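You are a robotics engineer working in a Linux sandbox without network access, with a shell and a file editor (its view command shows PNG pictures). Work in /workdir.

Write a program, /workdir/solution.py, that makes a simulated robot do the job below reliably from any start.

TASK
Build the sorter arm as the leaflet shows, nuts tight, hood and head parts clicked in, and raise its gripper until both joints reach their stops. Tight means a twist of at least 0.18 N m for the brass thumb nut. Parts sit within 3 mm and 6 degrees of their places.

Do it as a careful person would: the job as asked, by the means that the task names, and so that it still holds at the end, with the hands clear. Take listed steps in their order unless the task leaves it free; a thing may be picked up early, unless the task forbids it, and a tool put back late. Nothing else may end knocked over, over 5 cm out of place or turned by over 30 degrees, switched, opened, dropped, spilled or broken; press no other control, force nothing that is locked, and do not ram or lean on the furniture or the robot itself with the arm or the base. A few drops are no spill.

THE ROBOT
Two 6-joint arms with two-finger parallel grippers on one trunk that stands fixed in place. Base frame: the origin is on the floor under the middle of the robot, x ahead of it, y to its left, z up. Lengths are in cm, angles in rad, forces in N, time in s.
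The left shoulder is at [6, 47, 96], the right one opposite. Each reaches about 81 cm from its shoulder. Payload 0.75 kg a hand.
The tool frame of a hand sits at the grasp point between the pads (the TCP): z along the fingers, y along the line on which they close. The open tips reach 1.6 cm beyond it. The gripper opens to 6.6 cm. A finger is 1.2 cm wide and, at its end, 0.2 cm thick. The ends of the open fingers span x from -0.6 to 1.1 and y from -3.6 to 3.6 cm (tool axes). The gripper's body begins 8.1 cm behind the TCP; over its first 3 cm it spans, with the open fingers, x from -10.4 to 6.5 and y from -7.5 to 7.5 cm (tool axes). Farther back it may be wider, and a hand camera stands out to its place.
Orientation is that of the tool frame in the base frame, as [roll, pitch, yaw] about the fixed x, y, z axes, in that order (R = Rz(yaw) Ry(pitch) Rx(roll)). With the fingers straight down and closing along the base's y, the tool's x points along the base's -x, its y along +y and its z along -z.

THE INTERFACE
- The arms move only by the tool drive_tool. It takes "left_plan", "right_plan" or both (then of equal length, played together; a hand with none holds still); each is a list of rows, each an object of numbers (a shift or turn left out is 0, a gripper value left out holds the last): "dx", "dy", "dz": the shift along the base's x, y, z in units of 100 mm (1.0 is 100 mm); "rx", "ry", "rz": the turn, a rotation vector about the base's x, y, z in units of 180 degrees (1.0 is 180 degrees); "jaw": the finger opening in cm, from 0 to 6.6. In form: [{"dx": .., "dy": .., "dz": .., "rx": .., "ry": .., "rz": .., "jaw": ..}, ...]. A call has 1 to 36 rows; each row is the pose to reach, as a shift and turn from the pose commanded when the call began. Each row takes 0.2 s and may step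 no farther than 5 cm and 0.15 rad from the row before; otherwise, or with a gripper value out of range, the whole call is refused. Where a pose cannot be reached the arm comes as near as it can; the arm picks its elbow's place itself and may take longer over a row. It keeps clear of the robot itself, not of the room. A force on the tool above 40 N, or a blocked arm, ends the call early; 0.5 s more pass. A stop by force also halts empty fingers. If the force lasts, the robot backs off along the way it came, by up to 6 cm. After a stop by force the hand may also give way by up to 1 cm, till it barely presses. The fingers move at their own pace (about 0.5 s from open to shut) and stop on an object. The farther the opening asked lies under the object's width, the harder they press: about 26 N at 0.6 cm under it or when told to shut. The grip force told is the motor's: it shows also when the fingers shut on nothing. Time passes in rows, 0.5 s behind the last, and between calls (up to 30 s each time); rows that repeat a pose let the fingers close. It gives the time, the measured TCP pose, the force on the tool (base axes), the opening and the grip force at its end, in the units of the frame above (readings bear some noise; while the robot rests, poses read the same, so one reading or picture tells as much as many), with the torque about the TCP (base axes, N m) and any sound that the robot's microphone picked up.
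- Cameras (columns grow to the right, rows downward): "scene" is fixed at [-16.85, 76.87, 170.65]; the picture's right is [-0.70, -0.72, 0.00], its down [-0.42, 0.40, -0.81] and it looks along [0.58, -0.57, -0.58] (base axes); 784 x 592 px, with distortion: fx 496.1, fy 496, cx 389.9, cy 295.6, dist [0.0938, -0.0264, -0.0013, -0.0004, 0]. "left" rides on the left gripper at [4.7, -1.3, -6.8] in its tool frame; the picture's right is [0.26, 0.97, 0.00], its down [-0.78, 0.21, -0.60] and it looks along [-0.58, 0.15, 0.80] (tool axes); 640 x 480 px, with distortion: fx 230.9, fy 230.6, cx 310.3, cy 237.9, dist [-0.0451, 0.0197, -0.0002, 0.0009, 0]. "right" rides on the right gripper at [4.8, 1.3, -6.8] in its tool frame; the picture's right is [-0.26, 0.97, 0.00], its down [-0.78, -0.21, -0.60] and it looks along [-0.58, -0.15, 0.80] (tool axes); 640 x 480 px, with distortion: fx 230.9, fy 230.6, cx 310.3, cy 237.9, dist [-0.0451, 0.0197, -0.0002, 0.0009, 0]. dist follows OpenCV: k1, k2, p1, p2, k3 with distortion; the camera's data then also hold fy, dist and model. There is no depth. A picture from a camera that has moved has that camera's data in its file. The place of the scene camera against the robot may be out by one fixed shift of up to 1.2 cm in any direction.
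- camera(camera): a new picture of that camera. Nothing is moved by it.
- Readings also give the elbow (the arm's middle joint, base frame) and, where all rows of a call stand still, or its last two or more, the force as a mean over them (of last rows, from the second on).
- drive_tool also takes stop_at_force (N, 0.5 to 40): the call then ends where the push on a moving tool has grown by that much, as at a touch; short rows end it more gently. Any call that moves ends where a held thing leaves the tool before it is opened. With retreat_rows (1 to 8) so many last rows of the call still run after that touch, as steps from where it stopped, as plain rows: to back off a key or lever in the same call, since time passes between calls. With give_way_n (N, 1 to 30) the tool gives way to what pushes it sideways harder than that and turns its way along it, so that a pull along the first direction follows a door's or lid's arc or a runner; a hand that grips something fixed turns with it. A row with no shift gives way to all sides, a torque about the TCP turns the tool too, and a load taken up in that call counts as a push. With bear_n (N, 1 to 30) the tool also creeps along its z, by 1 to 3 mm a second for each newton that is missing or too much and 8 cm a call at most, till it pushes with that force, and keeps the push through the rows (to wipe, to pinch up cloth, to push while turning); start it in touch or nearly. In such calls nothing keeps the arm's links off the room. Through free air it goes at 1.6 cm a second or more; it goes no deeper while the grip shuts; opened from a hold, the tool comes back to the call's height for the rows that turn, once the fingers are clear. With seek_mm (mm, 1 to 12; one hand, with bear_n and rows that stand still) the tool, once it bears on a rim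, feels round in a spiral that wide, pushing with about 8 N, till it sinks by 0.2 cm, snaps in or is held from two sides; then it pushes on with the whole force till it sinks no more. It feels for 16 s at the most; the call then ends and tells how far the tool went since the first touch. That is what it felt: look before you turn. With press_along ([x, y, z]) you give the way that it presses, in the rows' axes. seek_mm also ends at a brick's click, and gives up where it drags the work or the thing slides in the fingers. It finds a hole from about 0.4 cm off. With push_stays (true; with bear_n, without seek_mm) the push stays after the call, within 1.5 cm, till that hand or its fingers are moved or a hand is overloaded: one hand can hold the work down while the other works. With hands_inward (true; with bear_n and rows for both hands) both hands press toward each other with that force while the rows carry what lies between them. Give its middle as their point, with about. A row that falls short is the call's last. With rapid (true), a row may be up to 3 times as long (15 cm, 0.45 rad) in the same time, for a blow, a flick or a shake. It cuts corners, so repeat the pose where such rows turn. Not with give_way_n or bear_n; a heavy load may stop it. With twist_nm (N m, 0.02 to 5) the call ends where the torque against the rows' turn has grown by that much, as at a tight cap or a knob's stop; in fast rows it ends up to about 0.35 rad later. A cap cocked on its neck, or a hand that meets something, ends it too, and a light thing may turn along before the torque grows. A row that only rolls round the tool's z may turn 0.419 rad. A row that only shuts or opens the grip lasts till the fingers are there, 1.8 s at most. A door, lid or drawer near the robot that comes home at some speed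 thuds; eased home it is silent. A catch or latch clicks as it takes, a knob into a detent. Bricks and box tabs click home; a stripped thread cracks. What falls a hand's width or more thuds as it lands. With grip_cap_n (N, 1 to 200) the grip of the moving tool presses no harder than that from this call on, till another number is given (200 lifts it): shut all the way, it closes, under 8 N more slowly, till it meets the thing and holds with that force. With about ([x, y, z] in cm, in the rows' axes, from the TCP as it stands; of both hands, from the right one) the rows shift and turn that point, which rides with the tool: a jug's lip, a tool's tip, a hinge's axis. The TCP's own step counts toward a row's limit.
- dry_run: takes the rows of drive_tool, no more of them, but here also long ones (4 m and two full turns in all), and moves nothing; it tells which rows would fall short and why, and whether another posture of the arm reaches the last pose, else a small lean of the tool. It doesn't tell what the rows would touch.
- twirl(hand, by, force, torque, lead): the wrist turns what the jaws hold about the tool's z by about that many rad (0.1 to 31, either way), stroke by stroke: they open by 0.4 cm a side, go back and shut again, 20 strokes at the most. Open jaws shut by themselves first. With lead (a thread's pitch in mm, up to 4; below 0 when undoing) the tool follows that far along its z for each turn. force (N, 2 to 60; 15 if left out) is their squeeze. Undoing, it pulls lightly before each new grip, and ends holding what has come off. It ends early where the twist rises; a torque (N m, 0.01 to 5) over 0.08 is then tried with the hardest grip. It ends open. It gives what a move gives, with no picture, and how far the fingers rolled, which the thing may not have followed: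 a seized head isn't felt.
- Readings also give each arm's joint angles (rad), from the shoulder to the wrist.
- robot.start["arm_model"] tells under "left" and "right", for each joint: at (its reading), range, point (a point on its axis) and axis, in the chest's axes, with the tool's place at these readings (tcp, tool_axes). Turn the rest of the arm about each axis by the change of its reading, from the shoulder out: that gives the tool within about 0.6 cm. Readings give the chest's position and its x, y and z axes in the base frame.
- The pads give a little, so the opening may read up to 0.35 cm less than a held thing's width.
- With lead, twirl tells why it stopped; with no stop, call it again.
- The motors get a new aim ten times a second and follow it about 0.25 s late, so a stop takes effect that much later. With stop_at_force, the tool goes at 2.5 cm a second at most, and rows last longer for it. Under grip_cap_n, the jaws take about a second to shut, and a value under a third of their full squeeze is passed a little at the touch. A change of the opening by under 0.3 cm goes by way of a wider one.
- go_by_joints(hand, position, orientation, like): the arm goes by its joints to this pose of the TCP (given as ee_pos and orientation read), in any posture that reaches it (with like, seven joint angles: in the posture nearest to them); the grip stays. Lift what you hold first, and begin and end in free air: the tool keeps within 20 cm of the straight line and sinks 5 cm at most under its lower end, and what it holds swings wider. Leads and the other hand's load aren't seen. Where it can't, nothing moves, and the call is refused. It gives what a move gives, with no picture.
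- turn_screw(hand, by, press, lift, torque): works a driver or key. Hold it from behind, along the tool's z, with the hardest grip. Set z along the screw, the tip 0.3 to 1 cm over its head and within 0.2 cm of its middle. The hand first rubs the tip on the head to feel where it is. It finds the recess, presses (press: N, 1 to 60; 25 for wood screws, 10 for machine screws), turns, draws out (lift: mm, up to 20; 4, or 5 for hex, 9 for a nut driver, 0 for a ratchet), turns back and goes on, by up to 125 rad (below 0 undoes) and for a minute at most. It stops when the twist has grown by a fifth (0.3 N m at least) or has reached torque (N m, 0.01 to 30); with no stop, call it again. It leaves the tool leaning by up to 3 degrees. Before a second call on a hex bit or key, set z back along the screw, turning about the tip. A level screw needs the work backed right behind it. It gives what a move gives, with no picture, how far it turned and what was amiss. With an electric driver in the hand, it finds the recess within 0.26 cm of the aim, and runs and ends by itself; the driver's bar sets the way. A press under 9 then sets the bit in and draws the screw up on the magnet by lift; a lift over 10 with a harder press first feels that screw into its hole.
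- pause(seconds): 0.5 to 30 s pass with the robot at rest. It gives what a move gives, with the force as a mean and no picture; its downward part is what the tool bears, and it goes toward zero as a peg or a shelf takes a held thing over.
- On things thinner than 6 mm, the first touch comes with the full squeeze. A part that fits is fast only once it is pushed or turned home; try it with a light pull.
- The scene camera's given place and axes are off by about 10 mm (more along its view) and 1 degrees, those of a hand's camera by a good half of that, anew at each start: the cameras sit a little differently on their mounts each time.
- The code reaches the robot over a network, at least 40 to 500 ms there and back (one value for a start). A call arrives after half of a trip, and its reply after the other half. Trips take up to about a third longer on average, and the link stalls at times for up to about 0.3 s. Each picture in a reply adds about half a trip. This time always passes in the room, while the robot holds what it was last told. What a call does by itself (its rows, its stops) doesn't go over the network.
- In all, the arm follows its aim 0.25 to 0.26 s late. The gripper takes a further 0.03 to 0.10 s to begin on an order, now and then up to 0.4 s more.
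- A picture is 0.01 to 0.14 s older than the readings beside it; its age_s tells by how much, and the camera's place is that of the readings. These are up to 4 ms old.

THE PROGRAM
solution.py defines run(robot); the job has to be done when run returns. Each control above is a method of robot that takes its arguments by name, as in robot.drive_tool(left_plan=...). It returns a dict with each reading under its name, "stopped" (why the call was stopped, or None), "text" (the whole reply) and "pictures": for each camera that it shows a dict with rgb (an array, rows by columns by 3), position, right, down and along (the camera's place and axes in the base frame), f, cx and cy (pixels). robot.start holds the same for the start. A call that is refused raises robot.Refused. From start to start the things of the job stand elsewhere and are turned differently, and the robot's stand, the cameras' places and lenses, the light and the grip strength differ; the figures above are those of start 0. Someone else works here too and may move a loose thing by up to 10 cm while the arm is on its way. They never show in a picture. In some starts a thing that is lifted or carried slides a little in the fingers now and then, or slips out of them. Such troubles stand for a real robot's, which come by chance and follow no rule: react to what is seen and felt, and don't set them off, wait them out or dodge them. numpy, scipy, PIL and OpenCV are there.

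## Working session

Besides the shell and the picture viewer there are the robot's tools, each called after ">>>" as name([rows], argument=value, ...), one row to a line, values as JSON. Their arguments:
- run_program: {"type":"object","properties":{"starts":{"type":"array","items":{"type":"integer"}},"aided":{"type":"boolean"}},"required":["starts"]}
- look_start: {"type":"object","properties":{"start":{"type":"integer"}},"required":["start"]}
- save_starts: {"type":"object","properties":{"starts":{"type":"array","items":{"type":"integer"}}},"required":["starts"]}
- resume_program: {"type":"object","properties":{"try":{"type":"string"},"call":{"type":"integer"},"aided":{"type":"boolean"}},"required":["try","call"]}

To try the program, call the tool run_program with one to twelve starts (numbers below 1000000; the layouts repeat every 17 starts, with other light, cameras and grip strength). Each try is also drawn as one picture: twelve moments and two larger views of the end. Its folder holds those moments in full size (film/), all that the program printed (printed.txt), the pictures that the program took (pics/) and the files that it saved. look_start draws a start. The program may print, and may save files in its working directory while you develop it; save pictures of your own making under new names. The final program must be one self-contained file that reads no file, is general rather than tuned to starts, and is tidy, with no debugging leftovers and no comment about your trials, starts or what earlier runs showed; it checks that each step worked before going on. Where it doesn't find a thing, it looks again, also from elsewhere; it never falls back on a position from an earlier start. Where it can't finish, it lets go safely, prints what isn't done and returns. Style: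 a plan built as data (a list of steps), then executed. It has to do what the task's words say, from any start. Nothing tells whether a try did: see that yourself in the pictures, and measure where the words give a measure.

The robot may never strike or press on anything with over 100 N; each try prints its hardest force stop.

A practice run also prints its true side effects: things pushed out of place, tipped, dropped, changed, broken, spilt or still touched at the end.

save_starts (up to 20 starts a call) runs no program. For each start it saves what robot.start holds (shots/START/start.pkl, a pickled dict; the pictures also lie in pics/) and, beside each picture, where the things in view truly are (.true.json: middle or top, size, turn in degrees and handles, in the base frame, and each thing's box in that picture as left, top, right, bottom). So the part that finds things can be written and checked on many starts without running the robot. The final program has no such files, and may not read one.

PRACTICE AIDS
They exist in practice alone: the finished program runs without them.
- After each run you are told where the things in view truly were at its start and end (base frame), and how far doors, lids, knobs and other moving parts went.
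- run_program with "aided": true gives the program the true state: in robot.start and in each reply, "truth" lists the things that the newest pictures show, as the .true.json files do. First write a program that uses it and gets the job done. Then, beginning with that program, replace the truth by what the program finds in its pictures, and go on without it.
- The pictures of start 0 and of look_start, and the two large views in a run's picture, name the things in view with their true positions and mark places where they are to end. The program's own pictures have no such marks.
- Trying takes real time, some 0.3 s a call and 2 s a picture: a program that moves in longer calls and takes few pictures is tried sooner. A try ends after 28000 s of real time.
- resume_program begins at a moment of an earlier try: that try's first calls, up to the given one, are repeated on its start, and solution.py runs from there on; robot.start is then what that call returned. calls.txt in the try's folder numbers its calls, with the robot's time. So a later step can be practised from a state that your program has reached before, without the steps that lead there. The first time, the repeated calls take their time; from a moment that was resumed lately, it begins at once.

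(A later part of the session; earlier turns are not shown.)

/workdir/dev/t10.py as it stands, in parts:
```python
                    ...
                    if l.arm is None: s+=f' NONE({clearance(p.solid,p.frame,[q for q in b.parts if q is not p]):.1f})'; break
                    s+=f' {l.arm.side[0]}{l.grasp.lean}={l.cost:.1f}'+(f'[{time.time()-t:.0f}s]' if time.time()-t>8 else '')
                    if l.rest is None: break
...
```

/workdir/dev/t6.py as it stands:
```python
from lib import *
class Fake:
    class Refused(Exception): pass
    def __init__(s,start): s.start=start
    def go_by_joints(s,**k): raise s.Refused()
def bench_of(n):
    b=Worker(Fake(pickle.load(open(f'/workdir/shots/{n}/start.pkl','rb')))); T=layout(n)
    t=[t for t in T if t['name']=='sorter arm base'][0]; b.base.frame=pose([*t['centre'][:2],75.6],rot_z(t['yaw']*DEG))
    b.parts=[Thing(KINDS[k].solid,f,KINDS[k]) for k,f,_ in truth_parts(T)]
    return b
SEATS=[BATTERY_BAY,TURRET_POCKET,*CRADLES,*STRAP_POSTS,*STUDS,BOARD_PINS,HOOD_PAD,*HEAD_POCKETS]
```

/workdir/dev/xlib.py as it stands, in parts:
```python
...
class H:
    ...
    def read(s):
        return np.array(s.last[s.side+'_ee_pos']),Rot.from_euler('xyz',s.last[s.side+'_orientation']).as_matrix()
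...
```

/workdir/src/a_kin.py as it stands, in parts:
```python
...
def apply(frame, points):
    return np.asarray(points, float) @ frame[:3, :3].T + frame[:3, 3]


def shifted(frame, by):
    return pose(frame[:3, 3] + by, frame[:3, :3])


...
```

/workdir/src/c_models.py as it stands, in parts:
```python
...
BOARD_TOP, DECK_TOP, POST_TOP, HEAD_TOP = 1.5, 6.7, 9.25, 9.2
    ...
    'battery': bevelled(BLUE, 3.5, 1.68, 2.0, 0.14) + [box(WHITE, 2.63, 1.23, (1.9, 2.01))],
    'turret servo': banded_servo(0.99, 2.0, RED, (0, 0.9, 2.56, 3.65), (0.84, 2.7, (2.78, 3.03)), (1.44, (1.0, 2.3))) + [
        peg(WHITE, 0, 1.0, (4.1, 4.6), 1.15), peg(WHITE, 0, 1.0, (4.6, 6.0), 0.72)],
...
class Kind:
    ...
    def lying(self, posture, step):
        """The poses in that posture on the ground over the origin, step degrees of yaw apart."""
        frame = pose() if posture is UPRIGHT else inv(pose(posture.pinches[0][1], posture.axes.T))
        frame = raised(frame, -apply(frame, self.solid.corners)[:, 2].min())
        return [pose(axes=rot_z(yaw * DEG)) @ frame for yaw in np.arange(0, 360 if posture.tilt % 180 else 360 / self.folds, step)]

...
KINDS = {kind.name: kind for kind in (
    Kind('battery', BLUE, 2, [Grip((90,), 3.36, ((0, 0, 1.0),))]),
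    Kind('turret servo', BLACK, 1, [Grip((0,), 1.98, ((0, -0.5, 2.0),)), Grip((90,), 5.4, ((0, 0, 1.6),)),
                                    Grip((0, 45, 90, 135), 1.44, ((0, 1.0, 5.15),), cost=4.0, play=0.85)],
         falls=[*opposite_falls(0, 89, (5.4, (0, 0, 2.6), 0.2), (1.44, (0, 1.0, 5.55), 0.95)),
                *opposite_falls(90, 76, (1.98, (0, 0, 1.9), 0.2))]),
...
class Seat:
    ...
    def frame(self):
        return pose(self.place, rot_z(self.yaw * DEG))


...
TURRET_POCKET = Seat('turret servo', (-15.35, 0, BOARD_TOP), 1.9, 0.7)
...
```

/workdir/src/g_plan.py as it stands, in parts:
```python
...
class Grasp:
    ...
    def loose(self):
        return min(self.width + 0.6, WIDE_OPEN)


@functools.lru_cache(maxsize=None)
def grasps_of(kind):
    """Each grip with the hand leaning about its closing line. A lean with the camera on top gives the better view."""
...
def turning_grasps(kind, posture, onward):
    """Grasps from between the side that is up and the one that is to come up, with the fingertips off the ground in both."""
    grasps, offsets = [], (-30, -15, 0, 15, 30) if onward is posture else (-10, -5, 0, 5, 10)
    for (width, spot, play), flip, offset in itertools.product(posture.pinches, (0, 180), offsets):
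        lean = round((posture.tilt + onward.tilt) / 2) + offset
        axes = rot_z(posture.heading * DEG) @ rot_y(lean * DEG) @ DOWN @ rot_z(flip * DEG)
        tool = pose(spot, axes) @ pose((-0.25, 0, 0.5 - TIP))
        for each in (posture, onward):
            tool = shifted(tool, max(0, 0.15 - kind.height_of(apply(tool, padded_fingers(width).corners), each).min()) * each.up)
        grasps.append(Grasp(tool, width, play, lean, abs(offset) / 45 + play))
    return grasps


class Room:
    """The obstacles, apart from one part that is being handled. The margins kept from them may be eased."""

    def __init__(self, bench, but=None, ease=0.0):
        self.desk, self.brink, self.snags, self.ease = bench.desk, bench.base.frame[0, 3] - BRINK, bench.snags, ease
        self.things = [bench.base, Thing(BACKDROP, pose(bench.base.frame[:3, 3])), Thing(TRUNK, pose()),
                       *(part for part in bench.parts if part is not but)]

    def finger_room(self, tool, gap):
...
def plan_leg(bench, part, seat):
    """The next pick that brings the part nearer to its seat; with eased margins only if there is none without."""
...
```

View /workdir/v/a.png

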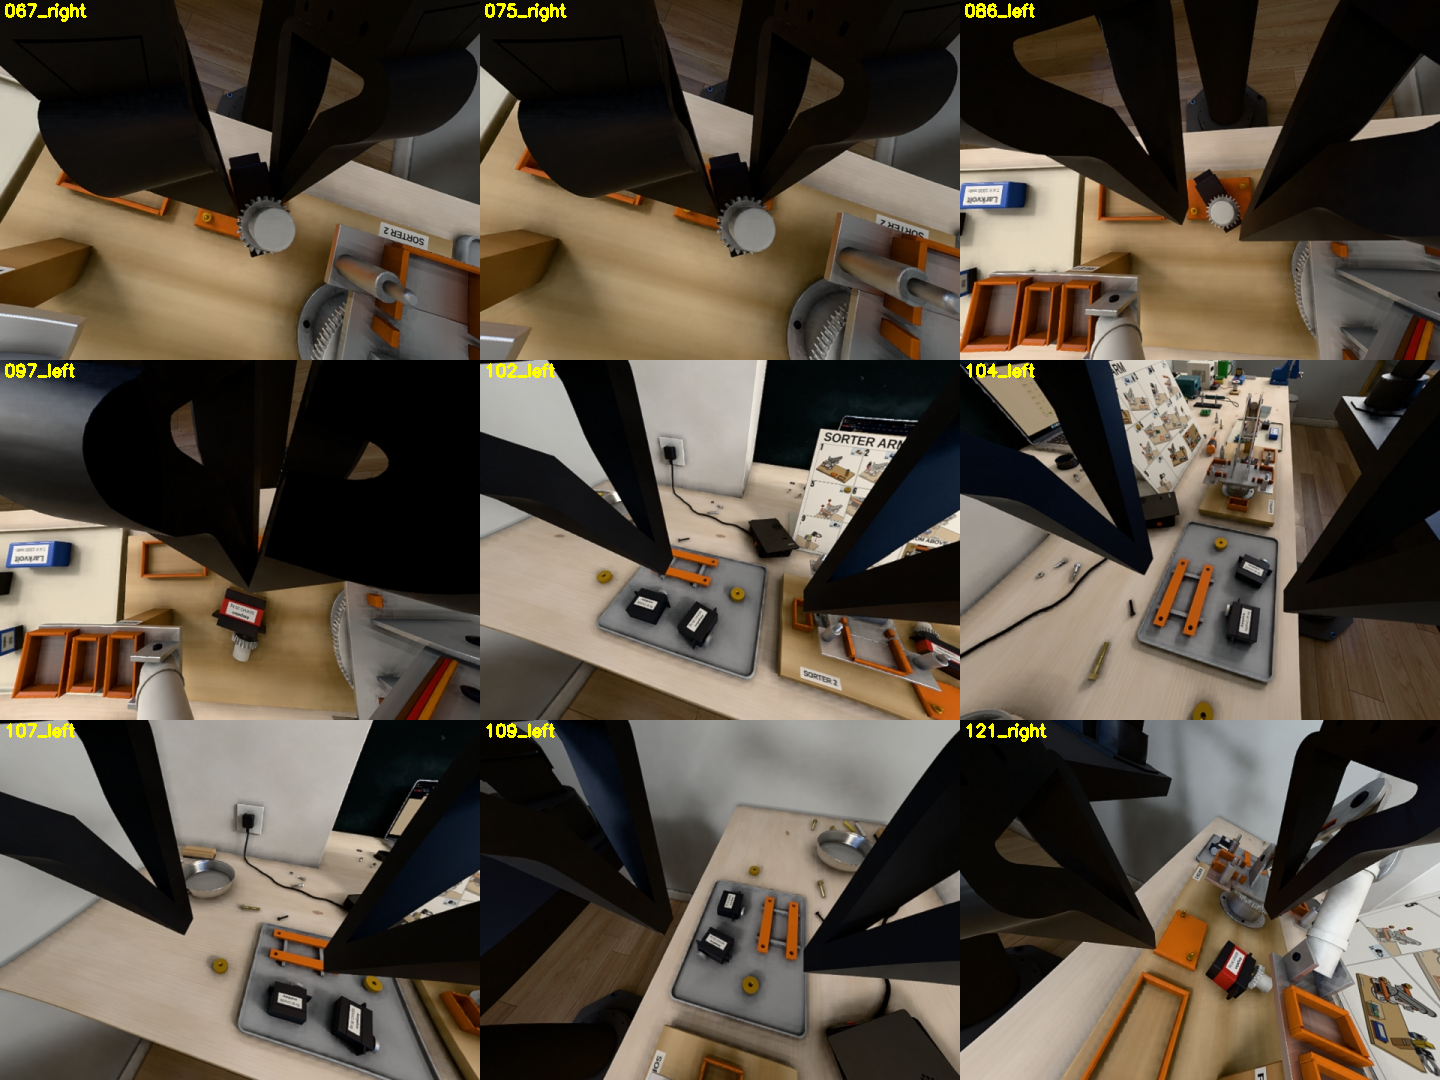

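```bash
cd /workdir/dev && sed -n '150,194p' ../src/c_models.py; cat > t14.py <<'E'
from t6 import *
src=open('/workdir/src/g_plan.py').read()
if len(sys.argv)>1:
    a=src.index('@functools.lru_cache(maxsize=None)\ndef turning_grasps'); b=src.index('class Room')
    exec(src[a:b].replace('(-30, -15, 0, 15, 30)',sys.argv[1]))
b=bench_of(11); k=KINDS['turret servo']; p=b.loose(k)[0]
for post in k.postures[1:]:
    for f in k.lying(post,1):
        hub=f[:3,2]
        if post.tilt==76 and abs(math.degrees(math.atan2(hub[1],hub[0]))+17)<0.5:
            c=apply(f,(0,0,3)); p.frame=shifted(f,(52.2-c[0],-3.3-c[1],75.6+BOARD_TOP)); t=time.time()
            l=plan_leg(b,p,TURRET_POCKET); print(post.heading,apply(p.frame,(0,0,3)),l.cost,l.arm and (l.arm.side,l.grasp.lean,l.grasp.width,(l.frame@l.grasp.tool)[:3,2]),f'{time.time()-t:.0f}s',flush=True)
E
(timeout 280 python t14.py > /tmp/a.txt 2>&1 &); timeout 280 python t14.py "(-60,-45,-30,-15,0,15,30,45,60)"; cat /tmp/a.txt
```

```text
class Posture:
    """A way for a part to lie: the side that faces up is tilt away from its top, toward heading (degrees).
    To be turned over, it is pinched across the heading: (width, spot, play) for each place."""
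    heading: float = 0.0
    tilt: float = 0.0
    pinches: tuple = ()

    @property
    def axes(self):
        return rot_y(-self.tilt * DEG) @ rot_z(-self.heading * DEG)

    @property
    def up(self):
        return self.axes[2]


UPRIGHT, HALF_TURN = Posture(), pose(axes=rot_z(math.pi))


class Kind:
    """A kind of part. It looks and fits the same after 1 / folds of a turn; it is spotted by its colour.
    Falls are the postures it may topple into. Turned on its head about the height waist, it looks nearly the same."""

    def __init__(self, name, colour, folds, grips, number=1, falls=(), waist=None):
        self.name, self.colour, self.folds, self.grips, self.number = name, colour, folds, grips, number
        self.postures, self.twins = (UPRIGHT, *falls), [HALF_TURN] * (folds == 1)
        self.flips = [pose((0, 0, 2 * waist), rot_y(math.pi)) @ turn for turn in (pose(), *self.twins)] if waist else []
        self.solid = Solid(SHAPES[name])
        self.core = self.solid.middles[self.solid.materials == colour][0]
        self.radius = float(np.linalg.norm(self.solid.corners - self.core, axis=1).max())

    def height_of(self, points, posture):
        """How high points in the part's frame are above what it lies on."""
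        return points @ posture.up - (self.solid.corners @ posture.up).min()

    def lying(self, posture, step):
        """The poses in that posture on the ground over the origin, step degrees of yaw apart."""
        frame = pose() if posture is UPRIGHT else inv(pose(posture.pinches[0][1], posture.axes.T))
        frame = raised(frame, -apply(frame, self.solid.corners)[:, 2].min())
        return [pose(axes=rot_z(yaw * DEG)) @ frame for yaw in np.arange(0, 360 if posture.tilt % 180 else 360 / self.folds, step)]

    def righted(self, posture):
        """The next posture on the way to upright."""
        return max((other for other in self.postures if other.tilt < posture.tilt - 45), key=lambda other: other.tilt)

90 [52.2  -3.3  79.77] inf None 3s
270 [52.2  -3.3  79.77] inf None 9s
90 [52.2  -3.3  79.77] inf None 3s
270 [52.2  -3.3  79.77] inf None 9s
```

```bash
cd /workdir/dev && sed -i 's/post.tilt==76/post.tilt==89/' t14.py && (timeout 280 python t14.py > /tmp/a.txt 2>&1 &); timeout 280 python t14.py "(-60,-50,-40,-30,-15,0,15,30,40,50,60)"; echo; cat /tmp/a.txt
```

```text
0 [52.2  -3.3  78.25] inf None 9s
180 [52.2  -3.3  78.25] inf None 9s

0 [52.2  -3.3  78.25] inf None 9s
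180 [52.2  -3.3  78.25] inf None 9s
```

```bash
cd /workdir; cmp solution.py final_039.py && echo same; wc solution.py; ls runs | tail -15; ls runs/039_start514 runs/039_start514/film; tail -5 runs/039_start514/printed.txt; tail -5 runs/039_start520/printed.txt; tail -5 runs/039_start527/printed.txt
```

```text
same
  2462  15229 125308 solution.py
037_start501
037_start503
038_start503
039_start512
039_start513
039_start514
039_start515
039_start516
039_start517
039_start520
039_start521
039_start525
039_start526
039_start527
039_start528
runs/039_start514:
calls.txt
film
film.png
pics
printed.txt
solution.py

runs/039_start514/film:
00_0s.png
01_41s.png
02_131s.png
03_191s.png
04_308s.png
05_431s.png
06_662s.png
07_965s.png
08_1190s.png
09_1391s.png
10_1718s.png
11_1960s.png
thumb nut 2 on its stud: the thumb nut is not where it was
thumb nut 2 on its stud: it lies the other way round
The sorter arm is built and raised.
The sorter arm is built and raised.
battery in its bay: the fingers did not close on the battery
battery in its bay: the battery lies tilted
battery in its bay: the fingers did not close on the battery
servo board on its pins: the servo board lies tilted
The sorter arm is built and raised.
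```

View /workdir/runs/039_start514/film.png

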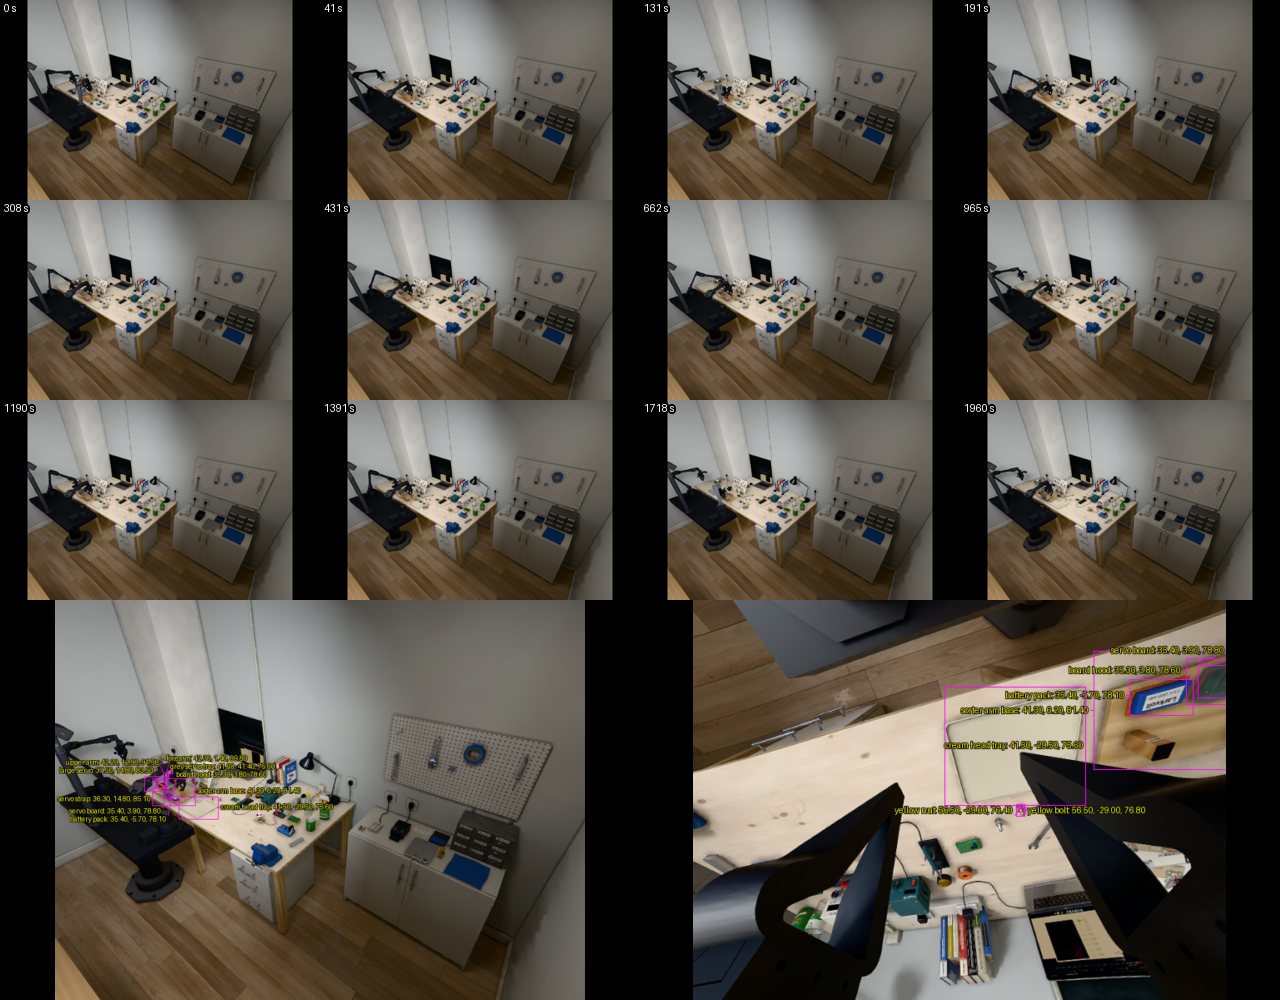

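View /workdir/runs/039_start520/film.png

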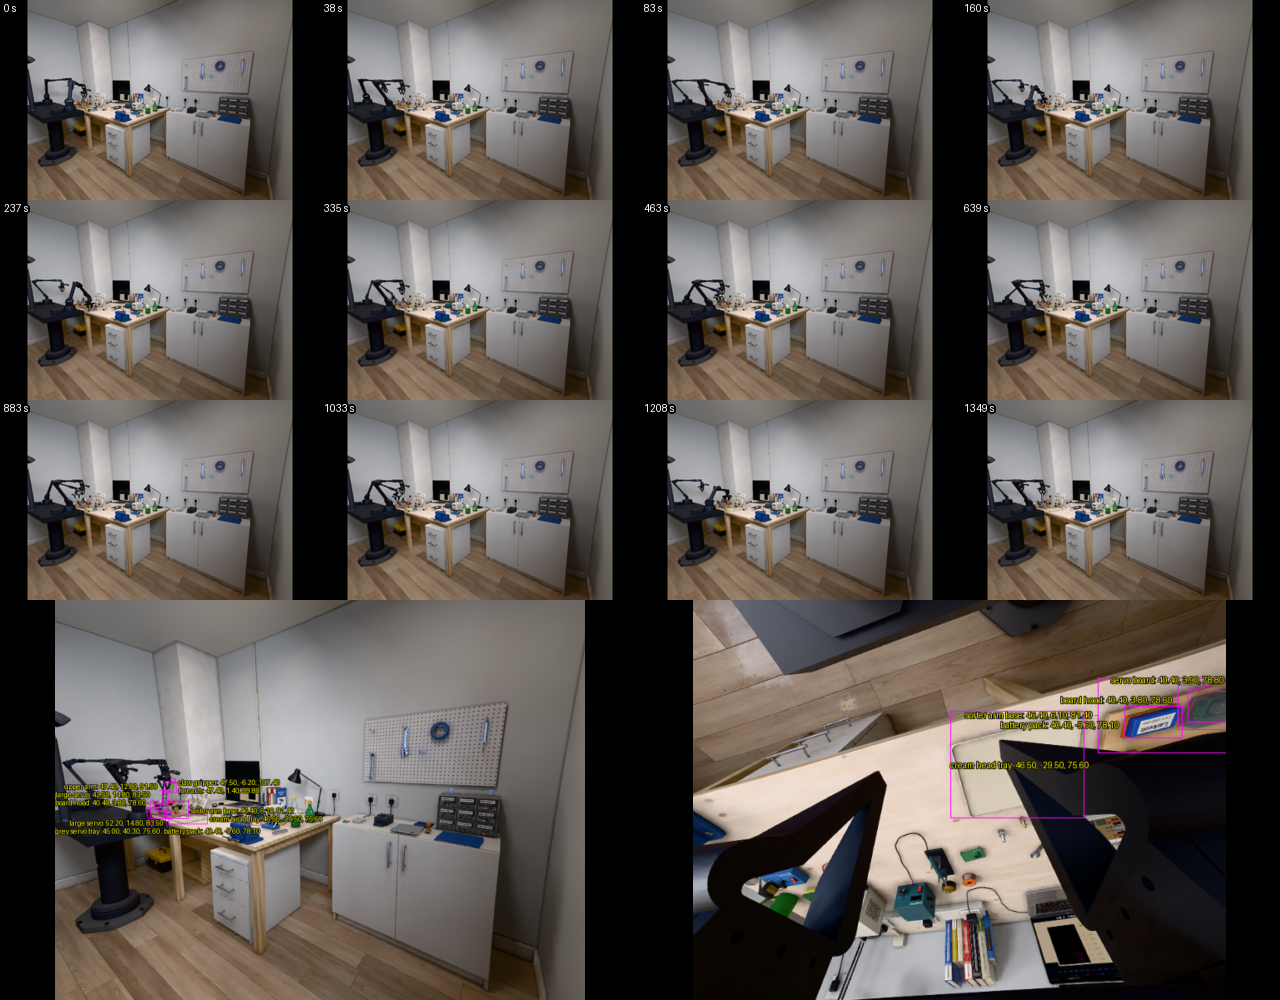

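View /workdir/runs/039_start527/film.png

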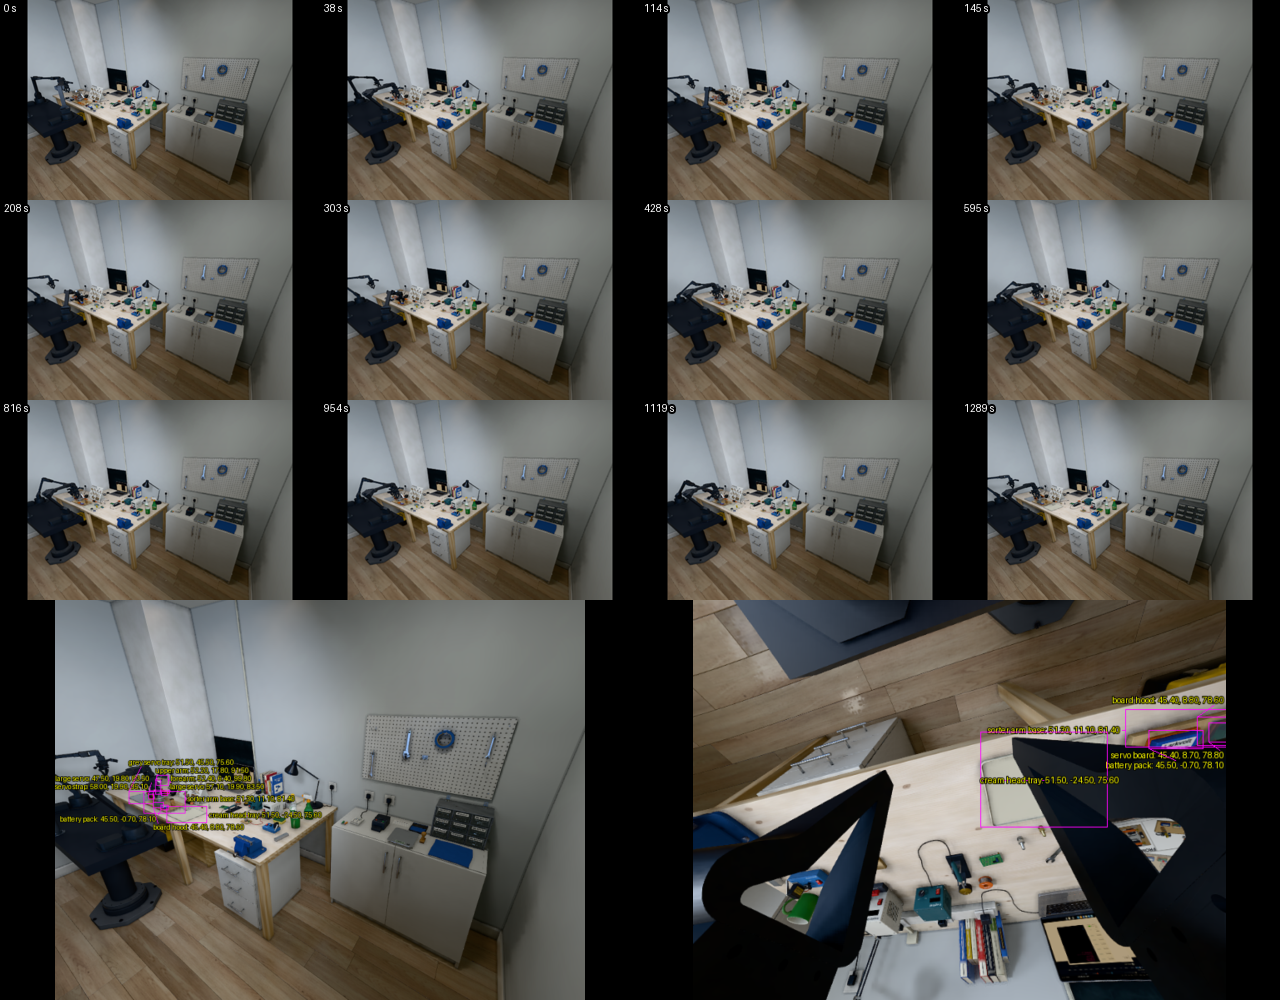

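```bash
cd /workdir; for s in 514 520 527; do ls runs/039_start$s/pics | grep png | tail -14 | tr '\n' ' '; echo; ls runs/039_start$s/pics | grep -c png; done; tail -30 runs/039_start514/calls.txt
```

```text
903_left.png 914_left.png 928_left.png 946_left.png 960_left.png 972_right.png 974_right.png 977_right.png 980_right.png 982_right.png 986_right.png 989_right.png 994_right.png 996_right.png 
210
697_right.png 699_right.png 701_right.png 705_right.png 708_right.png 710_right.png 714_right.png 716_right.png 720_right.png 723_right.png 727_right.png 730_right.png 732_right.png 741_right.png 
162
783_right.png 786_right.png 790_right.png 792_right.png 794_right.png 797_right.png 800_right.png 802_right.png 807_right.png 810_right.png 814_right.png 817_right.png 819_right.png 827_right.png 
198
1049 1903.0 s camera
1050 1905.2 s drive_tool
1051 1907.3 s drive_tool
1052 1907.5 s camera
1053 1912.0 s drive_tool
1054 1912.2 s camera
1055 1914.0 s drive_tool
1056 1916.2 s drive_tool
1057 1918.3 s drive_tool
1058 1918.5 s camera
1059 1920.2 s drive_tool
1060 1921.3 s drive_tool
1061 1921.5 s camera
1062 1922.8 s go_by_joints
1063 1924.1 s drive_tool
1064 1925.8 s drive_tool
1065 1926.0 s camera
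1066 1934.0 s drive_tool
1067 1934.2 s camera
1068 1938.2 s drive_tool
1069 1938.4 s camera
1070 1940.6 s drive_tool
1071 1947.4 s drive_tool
1072 1948.5 s drive_tool
1073 1949.6 s drive_tool
1074 1950.7 s drive_tool
1075 1951.7 s go_by_joints
1076 1954.4 s drive_tool
1077 1954.8 s camera
1078 1960.0 s drive_tool
```

```bash
cd /workdir; cat > dev/endsheet.py <<'EOF'
import sys,os,re
from PIL import Image, ImageDraw
for s in sys.argv[1:]:
    d=f'runs/{s}/pics'
    fs=sorted([f for f in os.listdir(d) if f.endswith('.png')],key=lambda f:int(f.split('_')[0]))
    left=[f for f in fs if 'left' in f]
    right=[f for f in fs if 'right' in f]
    pick=left[-3:]+right[-6:]
    sheet=Image.new('RGB',(640*3,480*3))
    for i,f in enumerate(pick):
        im=Image.open(f'{d}/{f}').convert('RGB').resize((640,480))
        ImageDraw.Draw(im).text((5,5),f,fill=(255,255,0))
        sheet.paste(im,(640*(i%3),480*(i//3)))
    sheet.save(f'/tmp/end_{s}.png')
    print(s,pick)
EOF
python dev/endsheet.py 039_start514 039_start520 039_start527
```

```text
039_start514 ['946_left.png', '960_left.png', '1051_left.png', '1119_right.png', '1122_right.png', '1126_right.png', '1128_right.png', '1130_right.png', '1138_right.png']
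039_start520 ['561_left.png', '573_left.png', '646_left.png', '720_right.png', '723_right.png', '727_right.png', '730_right.png', '732_right.png', '741_right.png']
039_start527 ['673_left.png', '677_left.png', '720_left.png', '807_right.png', '810_right.png', '814_right.png', '817_right.png', '819_right.png', '827_right.png']
```

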